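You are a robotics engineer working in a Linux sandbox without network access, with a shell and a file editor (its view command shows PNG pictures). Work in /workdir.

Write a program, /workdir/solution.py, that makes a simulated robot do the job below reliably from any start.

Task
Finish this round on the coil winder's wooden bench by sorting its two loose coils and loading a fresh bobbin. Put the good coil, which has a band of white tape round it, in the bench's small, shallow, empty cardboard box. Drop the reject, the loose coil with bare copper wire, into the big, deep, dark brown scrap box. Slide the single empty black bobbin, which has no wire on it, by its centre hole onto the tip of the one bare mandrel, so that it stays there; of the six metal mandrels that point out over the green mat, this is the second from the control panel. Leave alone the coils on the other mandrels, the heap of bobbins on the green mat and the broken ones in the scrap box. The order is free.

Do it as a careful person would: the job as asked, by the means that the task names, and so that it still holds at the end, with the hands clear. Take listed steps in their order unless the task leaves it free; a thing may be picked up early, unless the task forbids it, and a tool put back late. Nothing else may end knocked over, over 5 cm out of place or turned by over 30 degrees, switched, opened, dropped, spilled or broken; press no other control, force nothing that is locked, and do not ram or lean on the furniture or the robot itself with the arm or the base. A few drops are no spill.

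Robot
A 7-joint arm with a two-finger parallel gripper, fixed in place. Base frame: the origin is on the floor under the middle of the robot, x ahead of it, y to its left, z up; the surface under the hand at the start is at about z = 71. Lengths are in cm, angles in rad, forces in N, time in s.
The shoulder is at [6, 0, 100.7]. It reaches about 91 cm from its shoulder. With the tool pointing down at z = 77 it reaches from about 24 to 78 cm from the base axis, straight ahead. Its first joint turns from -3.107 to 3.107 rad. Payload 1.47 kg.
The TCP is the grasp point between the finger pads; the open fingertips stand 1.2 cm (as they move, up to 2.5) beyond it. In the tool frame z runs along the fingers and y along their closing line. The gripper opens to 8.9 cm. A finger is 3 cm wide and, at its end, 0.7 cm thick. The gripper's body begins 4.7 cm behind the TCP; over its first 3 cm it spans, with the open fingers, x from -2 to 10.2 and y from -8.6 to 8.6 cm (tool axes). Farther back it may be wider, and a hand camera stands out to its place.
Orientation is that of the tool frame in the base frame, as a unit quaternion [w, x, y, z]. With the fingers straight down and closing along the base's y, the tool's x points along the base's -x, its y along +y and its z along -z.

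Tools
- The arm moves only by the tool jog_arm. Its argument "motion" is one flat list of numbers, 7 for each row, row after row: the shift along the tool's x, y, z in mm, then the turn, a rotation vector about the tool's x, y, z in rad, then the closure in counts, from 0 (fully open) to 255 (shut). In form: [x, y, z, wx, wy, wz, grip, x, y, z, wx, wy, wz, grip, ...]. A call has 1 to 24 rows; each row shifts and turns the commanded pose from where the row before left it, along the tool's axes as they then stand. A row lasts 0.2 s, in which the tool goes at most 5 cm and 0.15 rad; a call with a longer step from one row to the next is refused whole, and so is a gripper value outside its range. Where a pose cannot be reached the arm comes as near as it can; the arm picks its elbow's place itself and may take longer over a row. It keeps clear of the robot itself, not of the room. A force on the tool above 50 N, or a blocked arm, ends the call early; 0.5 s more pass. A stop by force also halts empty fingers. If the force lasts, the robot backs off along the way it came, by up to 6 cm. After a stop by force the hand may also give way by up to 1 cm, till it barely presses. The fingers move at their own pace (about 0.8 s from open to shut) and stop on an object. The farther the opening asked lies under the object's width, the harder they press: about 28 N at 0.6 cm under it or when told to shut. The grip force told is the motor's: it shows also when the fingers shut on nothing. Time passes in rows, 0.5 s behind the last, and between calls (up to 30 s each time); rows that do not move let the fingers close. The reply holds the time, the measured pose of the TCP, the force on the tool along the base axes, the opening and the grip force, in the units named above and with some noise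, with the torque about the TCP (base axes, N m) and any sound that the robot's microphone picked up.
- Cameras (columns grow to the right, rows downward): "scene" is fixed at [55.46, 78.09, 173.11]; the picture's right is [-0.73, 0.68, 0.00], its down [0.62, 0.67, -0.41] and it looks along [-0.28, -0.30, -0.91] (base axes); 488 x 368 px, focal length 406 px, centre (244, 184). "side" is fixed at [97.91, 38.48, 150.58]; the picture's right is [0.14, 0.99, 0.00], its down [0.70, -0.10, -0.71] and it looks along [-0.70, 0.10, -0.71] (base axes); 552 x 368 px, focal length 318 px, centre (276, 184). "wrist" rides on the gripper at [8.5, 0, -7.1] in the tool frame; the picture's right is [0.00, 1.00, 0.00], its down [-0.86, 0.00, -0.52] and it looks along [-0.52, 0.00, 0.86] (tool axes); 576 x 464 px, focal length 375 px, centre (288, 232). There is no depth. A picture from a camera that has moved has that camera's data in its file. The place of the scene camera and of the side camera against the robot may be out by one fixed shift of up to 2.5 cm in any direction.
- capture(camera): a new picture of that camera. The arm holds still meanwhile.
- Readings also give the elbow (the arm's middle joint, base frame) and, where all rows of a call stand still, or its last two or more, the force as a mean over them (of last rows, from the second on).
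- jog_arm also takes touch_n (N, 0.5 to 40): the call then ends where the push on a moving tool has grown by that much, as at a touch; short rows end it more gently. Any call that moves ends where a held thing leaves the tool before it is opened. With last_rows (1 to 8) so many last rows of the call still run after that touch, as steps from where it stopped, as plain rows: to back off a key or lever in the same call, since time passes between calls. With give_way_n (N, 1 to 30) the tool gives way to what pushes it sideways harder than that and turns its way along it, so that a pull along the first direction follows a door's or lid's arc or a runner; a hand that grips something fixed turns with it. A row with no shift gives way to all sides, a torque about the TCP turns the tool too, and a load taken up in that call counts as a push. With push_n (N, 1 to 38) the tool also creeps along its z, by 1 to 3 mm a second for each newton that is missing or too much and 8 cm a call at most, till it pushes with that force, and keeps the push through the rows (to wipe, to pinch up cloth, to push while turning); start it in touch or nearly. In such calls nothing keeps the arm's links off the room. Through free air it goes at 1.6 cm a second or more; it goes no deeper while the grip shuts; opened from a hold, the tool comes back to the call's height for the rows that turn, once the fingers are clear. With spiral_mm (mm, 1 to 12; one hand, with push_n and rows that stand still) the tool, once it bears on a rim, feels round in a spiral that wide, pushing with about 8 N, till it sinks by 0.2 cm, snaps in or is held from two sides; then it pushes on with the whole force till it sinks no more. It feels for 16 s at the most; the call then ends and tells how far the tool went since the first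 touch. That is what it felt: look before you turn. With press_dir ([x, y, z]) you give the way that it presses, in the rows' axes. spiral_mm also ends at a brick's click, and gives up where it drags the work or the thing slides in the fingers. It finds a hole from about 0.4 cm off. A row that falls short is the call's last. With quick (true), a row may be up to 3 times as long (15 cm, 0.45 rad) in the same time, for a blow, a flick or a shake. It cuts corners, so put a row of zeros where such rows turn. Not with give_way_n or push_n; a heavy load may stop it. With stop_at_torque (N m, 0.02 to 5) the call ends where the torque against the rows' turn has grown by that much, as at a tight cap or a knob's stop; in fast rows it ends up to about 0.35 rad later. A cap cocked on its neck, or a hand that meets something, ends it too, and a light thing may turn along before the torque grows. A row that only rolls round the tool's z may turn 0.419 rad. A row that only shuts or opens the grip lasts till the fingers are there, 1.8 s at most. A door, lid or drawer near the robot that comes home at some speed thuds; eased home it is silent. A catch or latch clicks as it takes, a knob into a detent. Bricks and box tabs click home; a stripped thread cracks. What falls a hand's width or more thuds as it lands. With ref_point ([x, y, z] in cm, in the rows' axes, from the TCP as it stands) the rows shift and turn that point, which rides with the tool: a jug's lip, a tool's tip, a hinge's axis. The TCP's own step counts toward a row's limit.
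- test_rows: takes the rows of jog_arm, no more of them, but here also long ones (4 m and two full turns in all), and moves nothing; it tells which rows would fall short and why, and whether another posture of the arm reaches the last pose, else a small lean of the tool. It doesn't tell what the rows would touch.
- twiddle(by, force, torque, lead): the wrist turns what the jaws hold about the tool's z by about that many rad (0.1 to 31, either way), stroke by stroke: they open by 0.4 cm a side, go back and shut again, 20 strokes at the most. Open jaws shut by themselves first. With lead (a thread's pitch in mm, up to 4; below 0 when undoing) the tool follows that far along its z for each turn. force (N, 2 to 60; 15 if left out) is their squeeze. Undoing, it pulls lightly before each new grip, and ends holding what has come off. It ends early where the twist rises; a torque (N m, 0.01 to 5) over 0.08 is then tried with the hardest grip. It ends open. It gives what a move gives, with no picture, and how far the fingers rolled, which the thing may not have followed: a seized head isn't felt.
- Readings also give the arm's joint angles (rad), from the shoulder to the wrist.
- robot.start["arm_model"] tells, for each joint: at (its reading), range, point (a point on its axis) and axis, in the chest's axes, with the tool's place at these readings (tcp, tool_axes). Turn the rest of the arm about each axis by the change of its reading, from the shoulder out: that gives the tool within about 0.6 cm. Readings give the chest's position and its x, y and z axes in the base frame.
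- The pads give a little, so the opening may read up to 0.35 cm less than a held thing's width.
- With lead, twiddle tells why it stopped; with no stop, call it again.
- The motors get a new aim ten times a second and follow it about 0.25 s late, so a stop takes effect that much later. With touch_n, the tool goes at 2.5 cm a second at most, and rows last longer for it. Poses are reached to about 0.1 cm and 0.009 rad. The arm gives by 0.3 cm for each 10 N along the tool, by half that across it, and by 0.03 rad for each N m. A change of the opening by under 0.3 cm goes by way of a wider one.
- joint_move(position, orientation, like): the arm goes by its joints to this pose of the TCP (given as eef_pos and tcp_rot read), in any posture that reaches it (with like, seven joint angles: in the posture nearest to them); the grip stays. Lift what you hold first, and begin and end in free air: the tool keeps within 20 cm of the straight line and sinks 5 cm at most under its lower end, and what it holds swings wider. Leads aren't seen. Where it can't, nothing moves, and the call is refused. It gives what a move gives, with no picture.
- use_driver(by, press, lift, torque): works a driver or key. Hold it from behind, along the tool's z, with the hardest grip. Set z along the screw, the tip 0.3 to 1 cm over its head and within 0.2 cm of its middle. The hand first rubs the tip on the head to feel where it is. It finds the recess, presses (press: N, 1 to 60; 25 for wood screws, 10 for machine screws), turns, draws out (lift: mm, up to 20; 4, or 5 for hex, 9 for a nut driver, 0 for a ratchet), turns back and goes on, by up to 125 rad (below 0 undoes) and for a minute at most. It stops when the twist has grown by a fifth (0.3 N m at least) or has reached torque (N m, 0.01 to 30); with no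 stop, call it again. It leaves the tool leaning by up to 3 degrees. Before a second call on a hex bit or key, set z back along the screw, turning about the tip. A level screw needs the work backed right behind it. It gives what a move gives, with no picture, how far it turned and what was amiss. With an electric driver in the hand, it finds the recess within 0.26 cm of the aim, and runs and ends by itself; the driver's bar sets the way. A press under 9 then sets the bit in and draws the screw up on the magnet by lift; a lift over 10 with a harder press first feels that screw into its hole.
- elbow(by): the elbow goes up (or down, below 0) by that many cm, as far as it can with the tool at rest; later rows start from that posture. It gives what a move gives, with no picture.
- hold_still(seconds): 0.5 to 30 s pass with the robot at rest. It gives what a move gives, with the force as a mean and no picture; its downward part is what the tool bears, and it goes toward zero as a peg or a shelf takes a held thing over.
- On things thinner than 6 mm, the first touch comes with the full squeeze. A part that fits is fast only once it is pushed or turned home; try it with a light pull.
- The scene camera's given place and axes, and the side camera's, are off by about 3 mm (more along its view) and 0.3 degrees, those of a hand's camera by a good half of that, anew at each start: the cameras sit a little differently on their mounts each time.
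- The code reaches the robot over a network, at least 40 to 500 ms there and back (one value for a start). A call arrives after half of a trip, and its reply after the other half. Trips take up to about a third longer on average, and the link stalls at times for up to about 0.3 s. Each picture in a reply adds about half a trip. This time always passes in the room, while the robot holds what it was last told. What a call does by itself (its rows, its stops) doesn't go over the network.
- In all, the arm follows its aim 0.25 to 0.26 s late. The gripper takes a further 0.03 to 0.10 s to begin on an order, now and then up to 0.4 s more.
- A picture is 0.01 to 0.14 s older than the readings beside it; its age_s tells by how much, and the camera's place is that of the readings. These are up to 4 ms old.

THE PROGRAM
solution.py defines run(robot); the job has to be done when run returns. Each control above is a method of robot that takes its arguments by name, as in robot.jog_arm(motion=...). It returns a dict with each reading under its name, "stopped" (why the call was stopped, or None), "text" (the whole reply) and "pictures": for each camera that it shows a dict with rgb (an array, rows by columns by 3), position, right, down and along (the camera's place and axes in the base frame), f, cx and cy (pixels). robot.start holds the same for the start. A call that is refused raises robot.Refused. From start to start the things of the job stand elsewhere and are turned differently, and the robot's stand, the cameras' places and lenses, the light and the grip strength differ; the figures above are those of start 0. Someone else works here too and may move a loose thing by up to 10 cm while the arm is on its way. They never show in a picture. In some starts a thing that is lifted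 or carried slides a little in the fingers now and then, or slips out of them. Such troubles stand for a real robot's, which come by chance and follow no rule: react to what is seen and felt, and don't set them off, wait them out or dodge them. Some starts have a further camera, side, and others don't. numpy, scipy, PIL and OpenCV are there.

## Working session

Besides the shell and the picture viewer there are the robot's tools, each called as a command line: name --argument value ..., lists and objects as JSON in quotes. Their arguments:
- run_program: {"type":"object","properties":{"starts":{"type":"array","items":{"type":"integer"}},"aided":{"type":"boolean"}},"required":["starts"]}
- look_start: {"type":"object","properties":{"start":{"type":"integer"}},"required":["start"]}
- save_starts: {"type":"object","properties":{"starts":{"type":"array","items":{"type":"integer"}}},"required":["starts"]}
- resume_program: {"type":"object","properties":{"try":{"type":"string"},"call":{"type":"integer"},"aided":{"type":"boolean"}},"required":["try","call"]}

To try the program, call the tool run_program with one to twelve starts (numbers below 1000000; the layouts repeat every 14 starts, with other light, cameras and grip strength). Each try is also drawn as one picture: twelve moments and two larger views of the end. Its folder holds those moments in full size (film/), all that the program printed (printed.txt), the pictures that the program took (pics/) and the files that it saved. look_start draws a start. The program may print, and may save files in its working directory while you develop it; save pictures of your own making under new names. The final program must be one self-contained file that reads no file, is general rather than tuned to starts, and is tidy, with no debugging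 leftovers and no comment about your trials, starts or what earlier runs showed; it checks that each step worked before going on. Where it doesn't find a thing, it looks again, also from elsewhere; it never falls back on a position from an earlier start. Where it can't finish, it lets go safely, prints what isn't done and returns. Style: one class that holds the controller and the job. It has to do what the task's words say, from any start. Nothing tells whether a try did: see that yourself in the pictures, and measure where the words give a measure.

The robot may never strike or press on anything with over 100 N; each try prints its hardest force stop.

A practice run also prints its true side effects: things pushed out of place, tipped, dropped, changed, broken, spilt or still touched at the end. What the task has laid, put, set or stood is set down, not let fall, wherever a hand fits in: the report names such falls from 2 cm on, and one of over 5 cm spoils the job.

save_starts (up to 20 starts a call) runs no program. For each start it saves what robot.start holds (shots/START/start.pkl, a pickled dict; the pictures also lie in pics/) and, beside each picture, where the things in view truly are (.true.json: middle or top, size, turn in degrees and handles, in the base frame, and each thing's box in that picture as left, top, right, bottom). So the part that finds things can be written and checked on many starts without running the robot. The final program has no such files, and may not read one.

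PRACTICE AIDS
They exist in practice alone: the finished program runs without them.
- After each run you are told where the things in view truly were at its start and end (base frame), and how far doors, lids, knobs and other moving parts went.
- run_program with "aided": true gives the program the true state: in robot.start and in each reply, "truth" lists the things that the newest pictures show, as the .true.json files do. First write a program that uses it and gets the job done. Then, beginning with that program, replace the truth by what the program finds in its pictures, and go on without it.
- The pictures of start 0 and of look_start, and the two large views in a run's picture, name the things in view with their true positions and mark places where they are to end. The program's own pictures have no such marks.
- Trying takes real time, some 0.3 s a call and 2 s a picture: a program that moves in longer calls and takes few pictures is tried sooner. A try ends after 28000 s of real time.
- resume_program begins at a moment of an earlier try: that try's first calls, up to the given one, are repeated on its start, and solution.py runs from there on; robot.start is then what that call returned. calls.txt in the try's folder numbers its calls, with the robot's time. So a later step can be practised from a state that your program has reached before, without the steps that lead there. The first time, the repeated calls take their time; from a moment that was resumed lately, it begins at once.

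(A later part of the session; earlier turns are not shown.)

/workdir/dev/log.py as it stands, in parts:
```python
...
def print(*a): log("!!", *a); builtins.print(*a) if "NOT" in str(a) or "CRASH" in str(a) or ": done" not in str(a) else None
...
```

run_program --starts '[700007,700008,700009,700010,700011,700012,700013]'

```text
start 700007: the program ran to its end; ended at 241 s after 133 calls; force stops 0; side effects: none; picture: runs/037_start700007/film.png
truly, at the start (base frame, cm): taped coil middle [42.6, 57.8, 71.9], turned 20.0 degrees; empty packing box middle [53.6, 40.0, 74.5], turned 108.0 degrees; loosely wound reject coil middle [22.1, 56.1, 71.9], turned -170.0 degrees; brown scrap box middle [7.2, 66.7, 78.0], turned -1.0 degrees; empty bobbin middle [36.3, 52.1, 71.9], turned 168.0 degrees; second side A mandrel top [37.6, 74.8, 94.1], turned 0.0 degrees; wound coil middle [27.6, 74.8, 93.7], turned 0.0 degrees; tape strip middle [28.7, 65.7, 80.0], turned 4.0 degrees; tape strip middle [30.1, 65.9, 80.0], turned 4.0 degrees; tape strip middle [31.5, 66.0, 80.0], turned 4.0 degrees; tape strip middle [33.0, 65.9, 80.0], turned 4.0 degrees; tape strip middle [34.4, 65.8, 80.0], turned 4.0 degrees; tape strip length middle [28.6, 66.9, 80.0], turned to -0.1 degrees (shut 0.0, open 110.0); tape strip middle [35.9, 65.9, 80.0], turned 4.0 degrees; tape strip length middle [30.0, 67.1, 80.0], turned to -0.1 degrees (shut 0.0, open 110.0); tape strip length middle [31.5, 67.2, 80.0], turned to -0.1 degrees (shut 0.0, open 110.0)
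truly, at the end (base frame, cm): taped coil middle [53.5, 40.4, 72.3], turned 85.0 degrees; empty packing box middle [53.6, 40.0, 74.5], turned 109.0 degrees; loosely wound reject coil middle [3.8, 64.6, 72.3], turned 178.0 degrees; brown scrap box middle [7.2, 66.7, 78.0], turned -1.0 degrees; empty bobbin middle [37.6, 74.9, 93.7], turned -94.0 degrees; second side A mandrel top [37.6, 74.8, 94.1], turned 0.0 degrees; tape strip middle [34.4, 65.8, 80.0], turned 4.0 degrees; tape strip middle [38.8, 65.7, 80.0], turned 3.0 degrees; tape strip middle [41.8, 65.6, 80.0], turned 3.0 degrees; tape strip middle [28.7, 65.7, 80.0], turned 4.0 degrees; tape strip middle [46.1, 65.7, 80.0], turned 3.0 degrees; wound coil middle [27.6, 74.8, 93.7], turned 0.0 degrees; tape strip middle [52.0, 65.7, 80.0], turned 4.0 degrees; tape strip middle [53.5, 65.7, 80.0], turned 4.0 degrees; wound coil middle [47.6, 74.8, 93.7], turned 0.0 degrees
truly, parts that move: tape strip length turns from 0 (shut) to 110 (open) degrees: -0.1 at the start, -0.1 to -0.1 on the way, -0.1 at the end; tape strip length turns from 0 (shut) to 110 (open) degrees: -0.1 at the start, -0.1 to -0.1 on the way, -0.1 at the end; tape strip length turns from 0 (shut) to 110 (open) degrees: -0.1 at the start, -0.1 to -0.1 on the way, -0.1 at the end; turret clamp lever turns from 0 (shut) to 55 (open) degrees: -0 at the start, -0 to -0 on the way, -0 at the end; emergency stop knob slides from 0 (shut) to 7 (open) mm: 0 at the start, 0 to 0 on the way, 0 at the end; yellow reset button slides from 0 (shut) to 4 (open) mm: -0 at the start, -0 to -0 on the way, -0 at the end; red stop button slides from 0 (shut) to 4 (open) mm: -0 at the start, -0 to -0 on the way, -0 at the end; green start button slides from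 0 (shut) to 4 (open) mm: -0 at the start, -0 to -0 on the way, -0 at the end
good coil: done
reject coil: done
empty bobbin: done

start 700008: the program ran to its end; ended at 241 s after 134 calls; force stops 0; side effects: none; picture: runs/037_start700008/film.png
truly, at the start (base frame, cm): taped coil middle [42.2, -37.4, 71.9], turned 56.0 degrees; empty packing box middle [28.8, -73.1, 74.5], turned 14.0 degrees; loosely wound reject coil middle [30.2, -14.8, 71.9], turned -170.0 degrees; brown scrap box middle [50.9, -6.2, 78.0], turned -76.0 degrees; empty bobbin middle [26.9, -31.2, 71.9], turned 131.0 degrees; second side A mandrel top [69.8, -32.6, 94.1], turned -90.0 degrees; wound coil middle [69.8, -22.6, 93.7], turned -90.0 degrees; tape strip middle [60.8, -29.4, 80.0], turned -86.0 degrees; tape strip middle [60.9, -28.0, 80.0], turned -86.0 degrees; wound coil middle [69.8, -42.6, 93.7], turned -90.0 degrees; tape strip middle [61.0, -26.6, 80.0], turned -86.0 degrees; tape strip middle [60.9, -25.1, 80.0], turned -86.0 degrees; tape strip middle [60.9, -30.9, 80.0], turned -86.0 degrees; tape strip middle [60.7, -23.7, 80.0], turned -86.0 degrees; tape strip middle [60.9, -32.4, 80.0], turned -86.0 degrees; tape strip middle [60.7, -33.8, 80.0], turned -87.0 degrees
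truly, at the end (base frame, cm): taped coil middle [29.6, -75.8, 72.3], turned 35.0 degrees; empty packing box middle [28.8, -73.0, 74.5], turned 15.0 degrees; loosely wound reject coil middle [47.9, -3.8, 72.3], turned -165.0 degrees; brown scrap box middle [50.9, -6.2, 78.0], turned -76.0 degrees; empty bobbin middle [69.9, -32.6, 93.7], turned 0.0 degrees; second side A mandrel top [69.8, -32.6, 94.1], turned -90.0 degrees; tape strip middle [60.7, -33.8, 80.0], turned -87.0 degrees; tape strip middle [60.6, -36.8, 80.0], turned -87.0 degrees; tape strip middle [60.7, -41.2, 80.0], turned -87.0 degrees; wound coil middle [69.8, -22.6, 93.7], turned -90.0 degrees; tape strip middle [60.6, -47.0, 80.0], turned -86.0 degrees; tape strip middle [60.7, -48.5, 80.0], turned -86.0 degrees; wound coil middle [69.8, -42.6, 93.7], turned -90.0 degrees
truly, parts that move: turret clamp lever turns from 0 (shut) to 55 (open) degrees: -0 at the start, -0 to -0 on the way, -0 at the end; tape strip length turns from 0 (shut) to 110 (open) degrees: -0.1 at the start, -0.1 to -0.1 on the way, -0.1 at the end; tape strip length turns from 0 (shut) to 110 (open) degrees: -0.1 at the start, -0.1 to -0.1 on the way, -0.1 at the end; tape strip length turns from 0 (shut) to 110 (open) degrees: 0.1 at the start, 0.1 to 0.1 on the way, 0.1 at the end; green start button slides from 0 (shut) to 4 (open) mm: -0 at the start, -0 to -0 on the way, -0 at the end; emergency stop knob slides from 0 (shut) to 7 (open) mm: 0 at the start, 0 to 0 on the way, 0 at the end; yellow reset button slides from 0 (shut) to 4 (open) mm: -0 at the start, -0 to -0 on the way, -0 at the end; red stop button slides from 0 (shut) to 4 (open) mm: -0 at the start, -0 to -0 on the way, -0 at the end
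good coil: done
reject coil: done
empty bobbin: done

start 700009: the program ran to its end; ended at 275 s after 139 calls; force stops 0; side effects: none; picture: runs/037_start700009/film.png
truly, at the start (base frame, cm): taped coil middle [45.9, -41.8, 71.9], turned 136.0 degrees; empty packing box middle [29.1, -57.0, 74.5], turned 56.0 degrees; loosely wound reject coil middle [36.4, -21.1, 71.9], turned -132.0 degrees; brown scrap box middle [61.0, -7.0, 78.0], turned -95.0 degrees; empty bobbin middle [31.8, -35.0, 71.9], turned -136.0 degrees; second side A mandrel top [69.8, -37.6, 94.1], turned -90.0 degrees; tape strip middle [60.8, -34.4, 80.0], turned -86.0 degrees; tape strip middle [60.9, -33.0, 80.0], turned -86.0 degrees; tape strip middle [60.9, -35.9, 80.0], turned -86.0 degrees; tape strip middle [60.7, -38.8, 80.0], turned -87.0 degrees; tape strip middle [60.9, -37.4, 80.0], turned -86.0 degrees; tape strip middle [61.0, -31.6, 80.0], turned -86.0 degrees; tape strip middle [60.9, -30.1, 80.0], turned -86.0 degrees; tape strip middle [60.7, -28.7, 80.0], turned -86.0 degrees; tape strip middle [60.8, -40.3, 80.0], turned -87.0 degrees
truly, at the end (base frame, cm): taped coil middle [29.2, -56.9, 72.3], turned 79.0 degrees; empty packing box middle [29.1, -57.0, 74.5], turned 56.0 degrees; loosely wound reject coil middle [58.2, -3.2, 72.3], turned 178.0 degrees; brown scrap box middle [61.0, -7.0, 78.0], turned -95.0 degrees; empty bobbin middle [69.9, -37.6, 93.7], turned -90.0 degrees; second side A mandrel top [69.8, -37.6, 94.1], turned -90.0 degrees; wound coil middle [69.8, -27.6, 93.7], turned -90.0 degrees; wound coil middle [69.8, -47.6, 93.7], turned -90.0 degrees
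truly, parts that move: tape strip length turns from 0 (shut) to 110 (open) degrees: -0.1 at the start, -0.1 to -0.1 on the way, -0.1 at the end; tape strip length turns from 0 (shut) to 110 (open) degrees: -0.1 at the start, -0.1 to -0.1 on the way, -0.1 at the end; tape strip length turns from 0 (shut) to 110 (open) degrees: -0.1 at the start, -0.1 to -0.1 on the way, -0.1 at the end; tape strip length turns from 0 (shut) to 110 (open) degrees: -0.1 at the start, -0.1 to -0.1 on the way, -0.1 at the end; tape strip length turns from 0 (shut) to 110 (open) degrees: 0.1 at the start, 0.1 to 0.1 on the way, 0.1 at the end; emergency stop knob slides from 0 (shut) to 7 (open) mm: 0 at the start, 0 to 0 on the way, 0 at the end; yellow reset button slides from 0 (shut) to 4 (open) mm: -0 at the start, -0 to -0 on the way, -0 at the end; turret clamp lever turns from 0 (shut) to 55 (open) degrees: -0 at the start, -0 to -0 on the way, -0 at the end
good coil: done
reject coil: done
empty bobbin: done

start 700010: the program ran to its end; ended at 308 s after 151 calls; force stops 0; side effects: none; picture: runs/037_start700010/film.png
truly, at the start (base frame, cm): taped coil middle [52.7, 43.6, 71.9], turned 130.0 degrees; empty packing box middle [41.8, 18.0, 74.5], turned 123.0 degrees; loosely wound reject coil middle [35.6, 39.7, 71.9], turned 54.0 degrees; brown scrap box middle [34.8, 68.9, 78.0], turned 39.0 degrees; empty bobbin middle [30.7, 31.3, 71.9], turned -91.0 degrees; second side A mandrel top [58.2, 54.6, 94.1], turned -45.0 degrees; wound coil middle [51.2, 61.7, 93.7], turned -45.0 degrees
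truly, at the end (base frame, cm): taped coil middle [43.7, 11.1, 72.3], turned 101.0 degrees; empty packing box middle [44.4, 11.0, 74.5], turned 123.0 degrees; loosely wound reject coil middle [34.4, 65.5, 72.3], turned -48.0 degrees; brown scrap box middle [34.8, 68.9, 78.0], turned 39.0 degrees; empty bobbin middle [58.3, 54.7, 93.7], turned -45.0 degrees; second side A mandrel top [58.2, 54.6, 94.1], turned -45.0 degrees; wound coil middle [51.2, 61.7, 93.7], turned -45.0 degrees; wound coil middle [65.3, 47.5, 93.7], turned -45.0 degrees
truly, parts that move: tape strip length turns from 0 (shut) to 110 (open) degrees: -0.1 at the start, -0.1 to -0.1 on the way, -0.1 at the end; tape strip length turns from 0 (shut) to 110 (open) degrees: -0.1 at the start, -0.1 to -0.1 on the way, -0.1 at the end; tape strip length turns from 0 (shut) to 110 (open) degrees: -0.1 at the start, -0.1 to -0.1 on the way, -0.1 at the end; tape strip length turns from 0 (shut) to 110 (open) degrees: 0.1 at the start, 0.1 to 0.1 on the way, 0.1 at the end; emergency stop knob slides from 0 (shut) to 7 (open) mm: 0 at the start, 0 to 0 on the way, 0 at the end; turret clamp lever turns from 0 (shut) to 55 (open) degrees: -0 at the start, -0 to -0 on the way, -0 at the end; yellow reset button slides from 0 (shut) to 4 (open) mm: -0 at the start, -0 to -0 on the way, -0 at the end; red stop button slides from 0 (shut) to 4 (open) mm: -0 at the start, -0 to -0 on the way, -0 at the end
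good coil: done
reject coil: done
empty bobbin: done

start 700011: the program ran to its end; ended at 258 s after 144 calls; force stops 0; side effects: none; picture: runs/037_start700011/film.png
truly, at the start (base frame, cm): taped coil middle [48.4, -42.1, 71.9], turned 82.0 degrees; empty packing box middle [29.0, -58.6, 74.5], turned -114.0 degrees; loosely wound reject coil middle [43.9, -24.0, 71.9], turned -87.0 degrees; brown scrap box middle [60.0, -9.8, 78.0], turned -2.0 degrees; empty bobbin middle [27.6, -36.2, 71.9], turned 106.0 degrees; second side A mandrel top [69.8, -37.6, 94.1], turned -90.0 degrees
truly, at the end (base frame, cm): taped coil middle [29.0, -58.6, 72.3], turned -1.0 degrees; empty packing box middle [29.0, -58.6, 74.5], turned -114.0 degrees; loosely wound reject coil middle [57.2, -12.0, 72.3], turned -67.0 degrees; brown scrap box middle [60.0, -9.8, 78.0], turned -2.0 degrees; empty bobbin middle [69.9, -37.6, 93.7], turned 90.0 degrees; second side A mandrel top [69.8, -37.6, 94.1], turned -90.0 degrees; tape strip middle [60.8, -34.4, 80.0], turned -86.0 degrees; tape strip middle [60.7, -38.8, 80.0], turned -87.0 degrees; tape strip middle [60.9, -37.4, 80.0], turned -86.0 degrees; tape strip middle [60.8, -40.3, 80.0], turned -87.0 degrees; tape strip middle [60.7, -28.7, 80.0], turned -86.0 degrees; tape strip middle [60.6, -41.8, 80.0], turned -87.0 degrees; tape strip middle [60.8, -44.7, 80.0], turned -87.0 degrees; tape strip middle [60.7, -46.2, 80.0], turned -87.0 degrees; tape strip middle [60.9, -47.7, 80.0], turned -86.0 degrees; tape strip middle [60.9, -49.1, 80.0], turned -86.0 degrees
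truly, parts that move: tape strip length turns from 0 (shut) to 110 (open) degrees: -0.1 at the start, -0.1 to -0.1 on the way, -0.1 at the end; tape strip length turns from 0 (shut) to 110 (open) degrees: -0.1 at the start, -0.1 to -0.1 on the way, -0.1 at the end; turret clamp lever turns from 0 (shut) to 55 (open) degrees: -0 at the start, -0 to -0 on the way, -0 at the end; tape strip length turns from 0 (shut) to 110 (open) degrees: -0.1 at the start, -0.1 to -0.1 on the way, -0.1 at the end; emergency stop knob slides from 0 (shut) to 7 (open) mm: 0 at the start, 0 to 0 on the way, 0 at the end; yellow reset button slides from 0 (shut) to 4 (open) mm: -0 at the start, -0 to -0 on the way, -0 at the end; red stop button slides from 0 (shut) to 4 (open) mm: -0 at the start, -0 to -0 on the way, -0 at the end; green start button slides from 0 (shut) to 4 (open) mm: -0 at the start, -0 to -0 on the way, -0 at the end
good coil: done
reject coil: done
empty bobbin: done

start 700012: the program ran to its end; ended at 229 s after 138 calls; force stops 0; side effects: none; picture: runs/037_start700012/film.png
truly, at the start (base frame, cm): taped coil middle [42.7, 45.2, 71.9], turned -46.0 degrees; empty packing box middle [68.1, 33.7, 74.5], turned 180.0 degrees; loosely wound reject coil middle [16.6, 39.9, 71.9], turned -47.0 degrees; brown scrap box middle [7.1, 58.2, 78.0], turned 67.0 degrees; empty bobbin middle [37.2, 33.9, 71.9], turned -124.0 degrees; second side A mandrel top [37.6, 74.8, 94.1], turned 0.0 degrees; wound coil middle [27.6, 74.8, 93.7], turned 0.0 degrees; turret clamp lever middle [18.0, 77.2, 91.4], turned to -0.0 degrees (shut 0.0, open 55.0); tape strip middle [28.7, 65.7, 80.0], turned 4.0 degrees; tape strip middle [30.1,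 65.9, 80.0], turned 4.0 degrees; tape strip length middle [28.6, 66.9, 80.0], turned to -0.1 degrees (shut 0.0, open 110.0); tape strip middle [31.5, 66.0, 80.0], turned 4.0 degrees; tape strip length middle [30.0, 67.1, 80.0], turned to -0.1 degrees (shut 0.0, open 110.0); red stop button middle [7.9, 79.1, 93.3], slid to -0.0 (shut 0.0, open 0.4); tape strip length middle [28.5, 68.1, 80.0], turned to 0.1 degrees (shut 0.0, open 110.0); green start button middle [12.5, 80.4, 93.1], slid to -0.0 (shut 0.0, open 0.4)
truly, at the end (base frame, cm): taped coil middle [69.2, 34.8, 72.3], turned -68.0 degrees; empty packing box middle [68.1, 33.7, 74.5], turned 180.0 degrees; loosely wound reject coil middle [8.1, 55.3, 72.3], turned 67.0 degrees; brown scrap box middle [7.1, 58.2, 78.0], turned 67.0 degrees; empty bobbin middle [37.6, 74.9, 93.7], turned 90.0 degrees; second side A mandrel top [37.6, 74.8, 94.1], turned 0.0 degrees; tape strip middle [34.4, 65.8, 80.0], turned 4.0 degrees; tape strip middle [38.8, 65.7, 80.0], turned 3.0 degrees; tape strip middle [37.4, 65.9, 80.0], turned 4.0 degrees; tape strip middle [40.2, 65.8, 80.0], turned 3.0 degrees; tape strip middle [28.7, 65.7, 80.0], turned 4.0 degrees; tape strip middle [41.8, 65.6, 80.0], turned 3.0 degrees; tape strip middle [44.6, 65.8, 80.0], turned 3.0 degrees; tape strip middle [46.1, 65.7, 80.0], turned 3.0 degrees; wound coil middle [27.6, 74.8, 93.7], turned 0.0 degrees; tape strip middle [50.6, 65.9, 80.0], turned 4.0 degrees
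truly, parts that move: turret clamp lever turns from 0 (shut) to 55 (open) degrees: -0 at the start, -0 to -0 on the way, -0 at the end; tape strip length turns from 0 (shut) to 110 (open) degrees: -0.1 at the start, -0.1 to -0.1 on the way, -0.1 at the end; tape strip length turns from 0 (shut) to 110 (open) degrees: -0.1 at the start, -0.1 to -0.1 on the way, -0.1 at the end; red stop button slides from 0 (shut) to 4 (open) mm: -0 at the start, -0 to -0 on the way, -0 at the end; tape strip length turns from 0 (shut) to 110 (open) degrees: 0.1 at the start, 0.1 to 0.1 on the way, 0.1 at the end; green start button slides from 0 (shut) to 4 (open) mm: -0 at the start, -0 to -0 on the way, -0 at the end; emergency stop knob slides from 0 (shut) to 7 (open) mm: 0 at the start, 0 to 0 on the way, 0 at the end; yellow reset button slides from 0 (shut) to 4 (open) mm: -0 at the start, -0 to -0 on the way, -0 at the end
good coil: done
reject coil: done
empty bobbin: done

start 700013: the program ran to its end; ended at 241 s after 144 calls; force stops 0; side effects: none; picture: runs/037_start700013/film.png
truly, at the start (base frame, cm): taped coil middle [34.8, 41.3, 71.9], turned 136.0 degrees; empty packing box middle [50.6, 34.0, 74.5], turned 7.0 degrees; loosely wound reject coil middle [12.6, 35.6, 71.9], turned 23.0 degrees; brown scrap box middle [6.4, 55.6, 78.0], turned -105.0 degrees; empty bobbin middle [26.2, 32.3, 71.9], turned 40.0 degrees; second side A mandrel top [32.6, 74.8, 94.1], turned 0.0 degrees; wound coil middle [22.6, 74.8, 93.7], turned 0.0 degrees; turret clamp lever middle [13.0, 77.2, 91.4], turned to -0.0 degrees (shut 0.0, open 55.0); tape strip middle [23.7, 65.7, 80.0], turned 4.0 degrees; tape strip middle [25.1, 65.9, 80.0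], turned 4.0 degrees; tape strip middle [26.5, 66.0, 80.0], turned 4.0 degrees; tape strip length middle [23.6, 66.9, 80.0], turned to -0.1 degrees (shut 0.0, open 110.0); tape strip middle [28.0, 65.9, 80.0], turned 4.0 degrees; tape strip length middle [25.0, 67.1, 80.0], turned to -0.1 degrees (shut 0.0, open 110.0); tape strip middle [29.4, 65.8, 80.0], turned 4.0 degrees; tape strip length middle [26.5, 67.2, 80.0], turned to -0.1 degrees (shut 0.0, open 110.0)
truly, at the end (base frame, cm): taped coil middle [50.5, 34.0, 72.3], turned 119.0 degrees; empty packing box middle [50.6, 34.0, 74.5], turned 7.0 degrees; loosely wound reject coil middle [4.8, 59.5, 72.3], turned 164.0 degrees; brown scrap box middle [6.4, 55.6, 78.0], turned -105.0 degrees; empty bobbin middle [32.6, 74.9, 93.7], turned 0.0 degrees; second side A mandrel top [32.6, 74.8, 94.1], turned 0.0 degrees; tape strip middle [33.8, 65.7, 80.0], turned 3.0 degrees; tape strip middle [36.8, 65.6, 80.0], turned 3.0 degrees; broken bobbin middle [9.0, 48.7, 72.3], turned -29.0 degrees; tape strip middle [41.1, 65.7, 80.0], turned 3.0 degrees; tape strip middle [42.7, 65.9, 80.0], turned 4.0 degrees; tape strip length middle [41.1, 66.9, 80.0], turned to -0.1 degrees (shut 0.0, open 110.0); tape strip middle [44.1, 65.9, 80.0], turned 4.0 degrees; tape strip length middle [42.6, 67.1, 80.0], turned to -0.1 degrees (shut 0.0, open 110.0); tape strip length middle [39.5, 68.2, 80.0], turned to 0.1 degrees (shut 0.0, open 110.0); tape strip middle [45.6, 65.9, 80.0], turned 4.0 degrees
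truly, parts that move: turret clamp lever turns from 0 (shut) to 55 (open) degrees: -0 at the start, -0 to -0 on the way, -0 at the end; tape strip length turns from 0 (shut) to 110 (open) degrees: -0.1 at the start, -0.1 to -0.1 on the way, -0.1 at the end; tape strip length turns from 0 (shut) to 110 (open) degrees: -0.1 at the start, -0.1 to -0.1 on the way, -0.1 at the end; tape strip length turns from 0 (shut) to 110 (open) degrees: -0.1 at the start, -0.1 to -0.1 on the way, -0.1 at the end; tape strip length turns from 0 (shut) to 110 (open) degrees: -0.1 at the start, -0.1 to -0.1 on the way, -0.1 at the end; red stop button slides from 0 (shut) to 4 (open) mm: -0 at the start, -0 to -0 on the way, -0 at the end; emergency stop knob slides from 0 (shut) to 7 (open) mm: 0 at the start, 0 to 0 on the way, 0 at the end; green start button slides from 0 (shut) to 4 (open) mm: -0 at the start, -0 to -0 on the way, -0 at the end
good coil: done
reject coil: done
empty bobbin: done
```

View /workdir/runs/037_start700010/film.png

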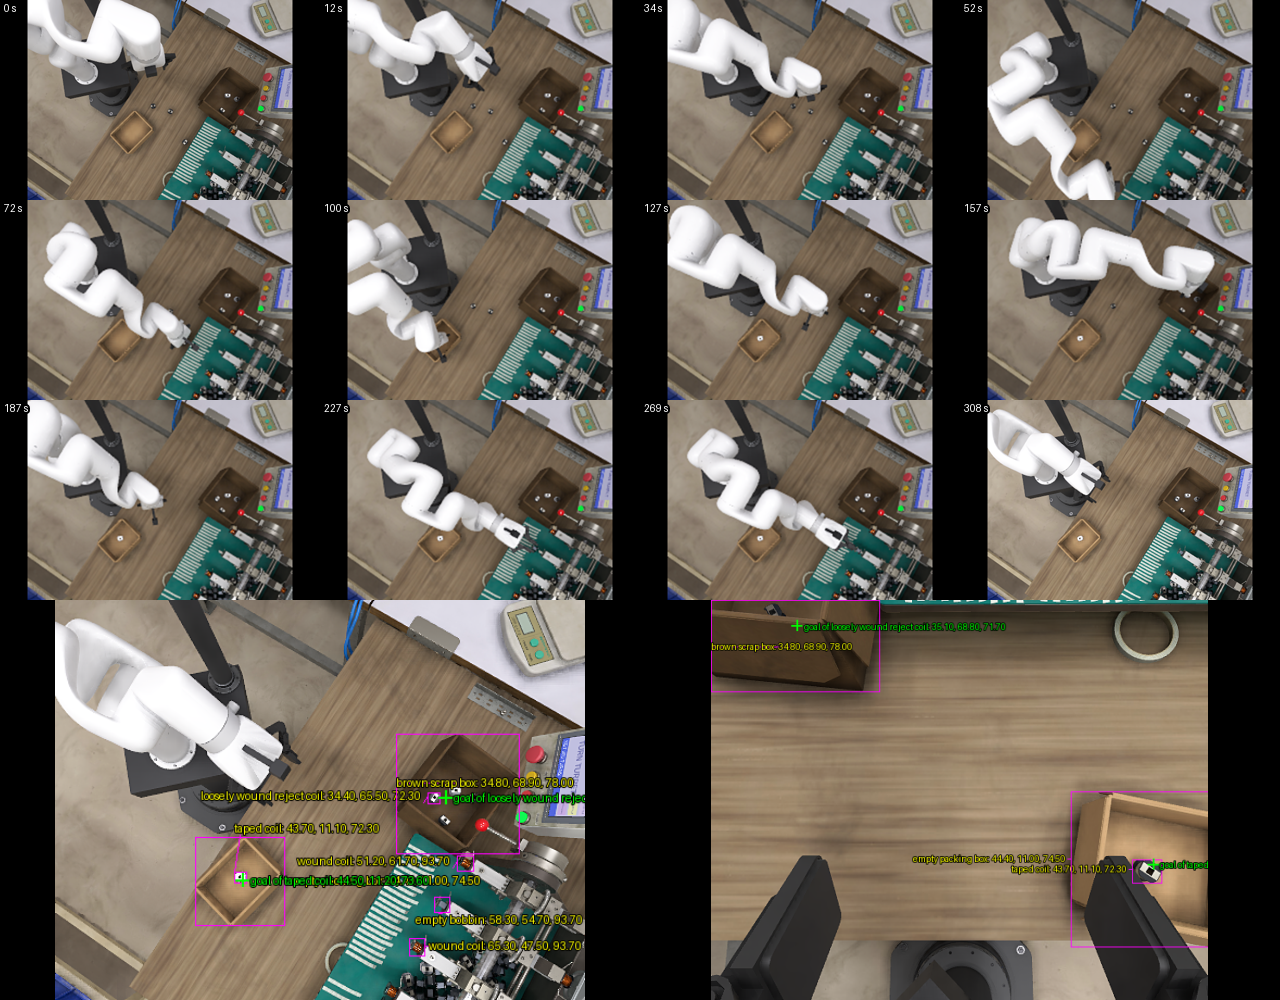

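```bash
cd /workdir && md5sum solution.py runs/037_start700013/solution.py && cat runs/03[67]_*/printed.txt | sort | uniq -c && grep -cE '\bopen\(|pickle|truth|imwrite' solution.py; grep -c '^class ' solution.py
```

```text
86beb0b658c0b355c36da4493ba892c3  solution.py
86beb0b658c0b355c36da4493ba892c3  runs/037_start700013/solution.py
     14 empty bobbin: done
     14 good coil: done
     14 reject coil: done
0
1
```

```bash
cd /workdir && md5sum solution.py && python3 -c "import ast,sys; t=ast.parse(open('solution.py').read()); print([ (type(n).__name__, n.name) for n in t.body if isinstance(n,(ast.ClassDef,ast.FunctionDef))])" && grep -nE "truth|open\(|pickle|imwrite|imread|np\.load|np\.save" solution.py; wc -l solution.py
```

```text
86beb0b658c0b355c36da4493ba892c3  solution.py
[('FunctionDef', 'cheapest_first'), ('FunctionDef', 'heading'), ('FunctionDef', 'wrap'), ('FunctionDef', 'bearing'), ('FunctionDef', 'turn'), ('FunctionDef', 'pitched'), ('FunctionDef', 'turn_between'), ('FunctionDef', 'angle_between'), ('FunctionDef', 'hand_axes'), ('FunctionDef', 'hand_yaw'), ('FunctionDef', 'finger_length'), ('FunctionDef', 'hand_spheres'), ('FunctionDef', 'cuboid'), ('FunctionDef', 'level_grid'), ('FunctionDef', 'block'), ('FunctionDef', 'box_walls'), ('FunctionDef', 'part_block'), ('FunctionDef', 'in_box'), ('FunctionDef', 'distance_to'), ('FunctionDef', 'screened'), ('FunctionDef', 'clearance'), ('FunctionDef', 'view_pose'), ('FunctionDef', 'backed'), ('FunctionDef', 'raised'), ('FunctionDef', 'line'), ('FunctionDef', 'project'), ('FunctionDef', 'sample'), ('FunctionDef', 'painted'), ('FunctionDef', 'placed'), ('FunctionDef', 'finger_faces'), ('FunctionDef', 'prepared'), ('FunctionDef', 'window'), ('FunctionDef', 'ramp'), ('FunctionDef', 'best_fit'), ('FunctionDef',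 'mat_pattern'), ('FunctionDef', 'mat_image'), ('FunctionDef', 'fit_mat'), ('FunctionDef', 'find_mat'), ('FunctionDef', 'box_outline'), ('FunctionDef', 'fit_box'), ('FunctionDef', 'find_box'), ('FunctionDef', 'seen_points'), ('FunctionDef', 'on_ground'), ('FunctionDef', 'spots'), ('FunctionDef', 'rounded'), ('FunctionDef', 'part_labels'), ('FunctionDef', 'part_pose'), ('FunctionDef', 'fit_part'), ('FunctionDef', 'strokes'), ('FunctionDef', 'slopes'), ('FunctionDef', 'sharpness'), ('FunctionDef', 'fit_edges'), ('FunctionDef', 'fit_mandrel'), ('FunctionDef', 'bobbin_outline'), ('FunctionDef', 'fit_bobbin'), ('ClassDef', 'CoilRound'), ('FunctionDef', 'run')]
1258 solution.py
```

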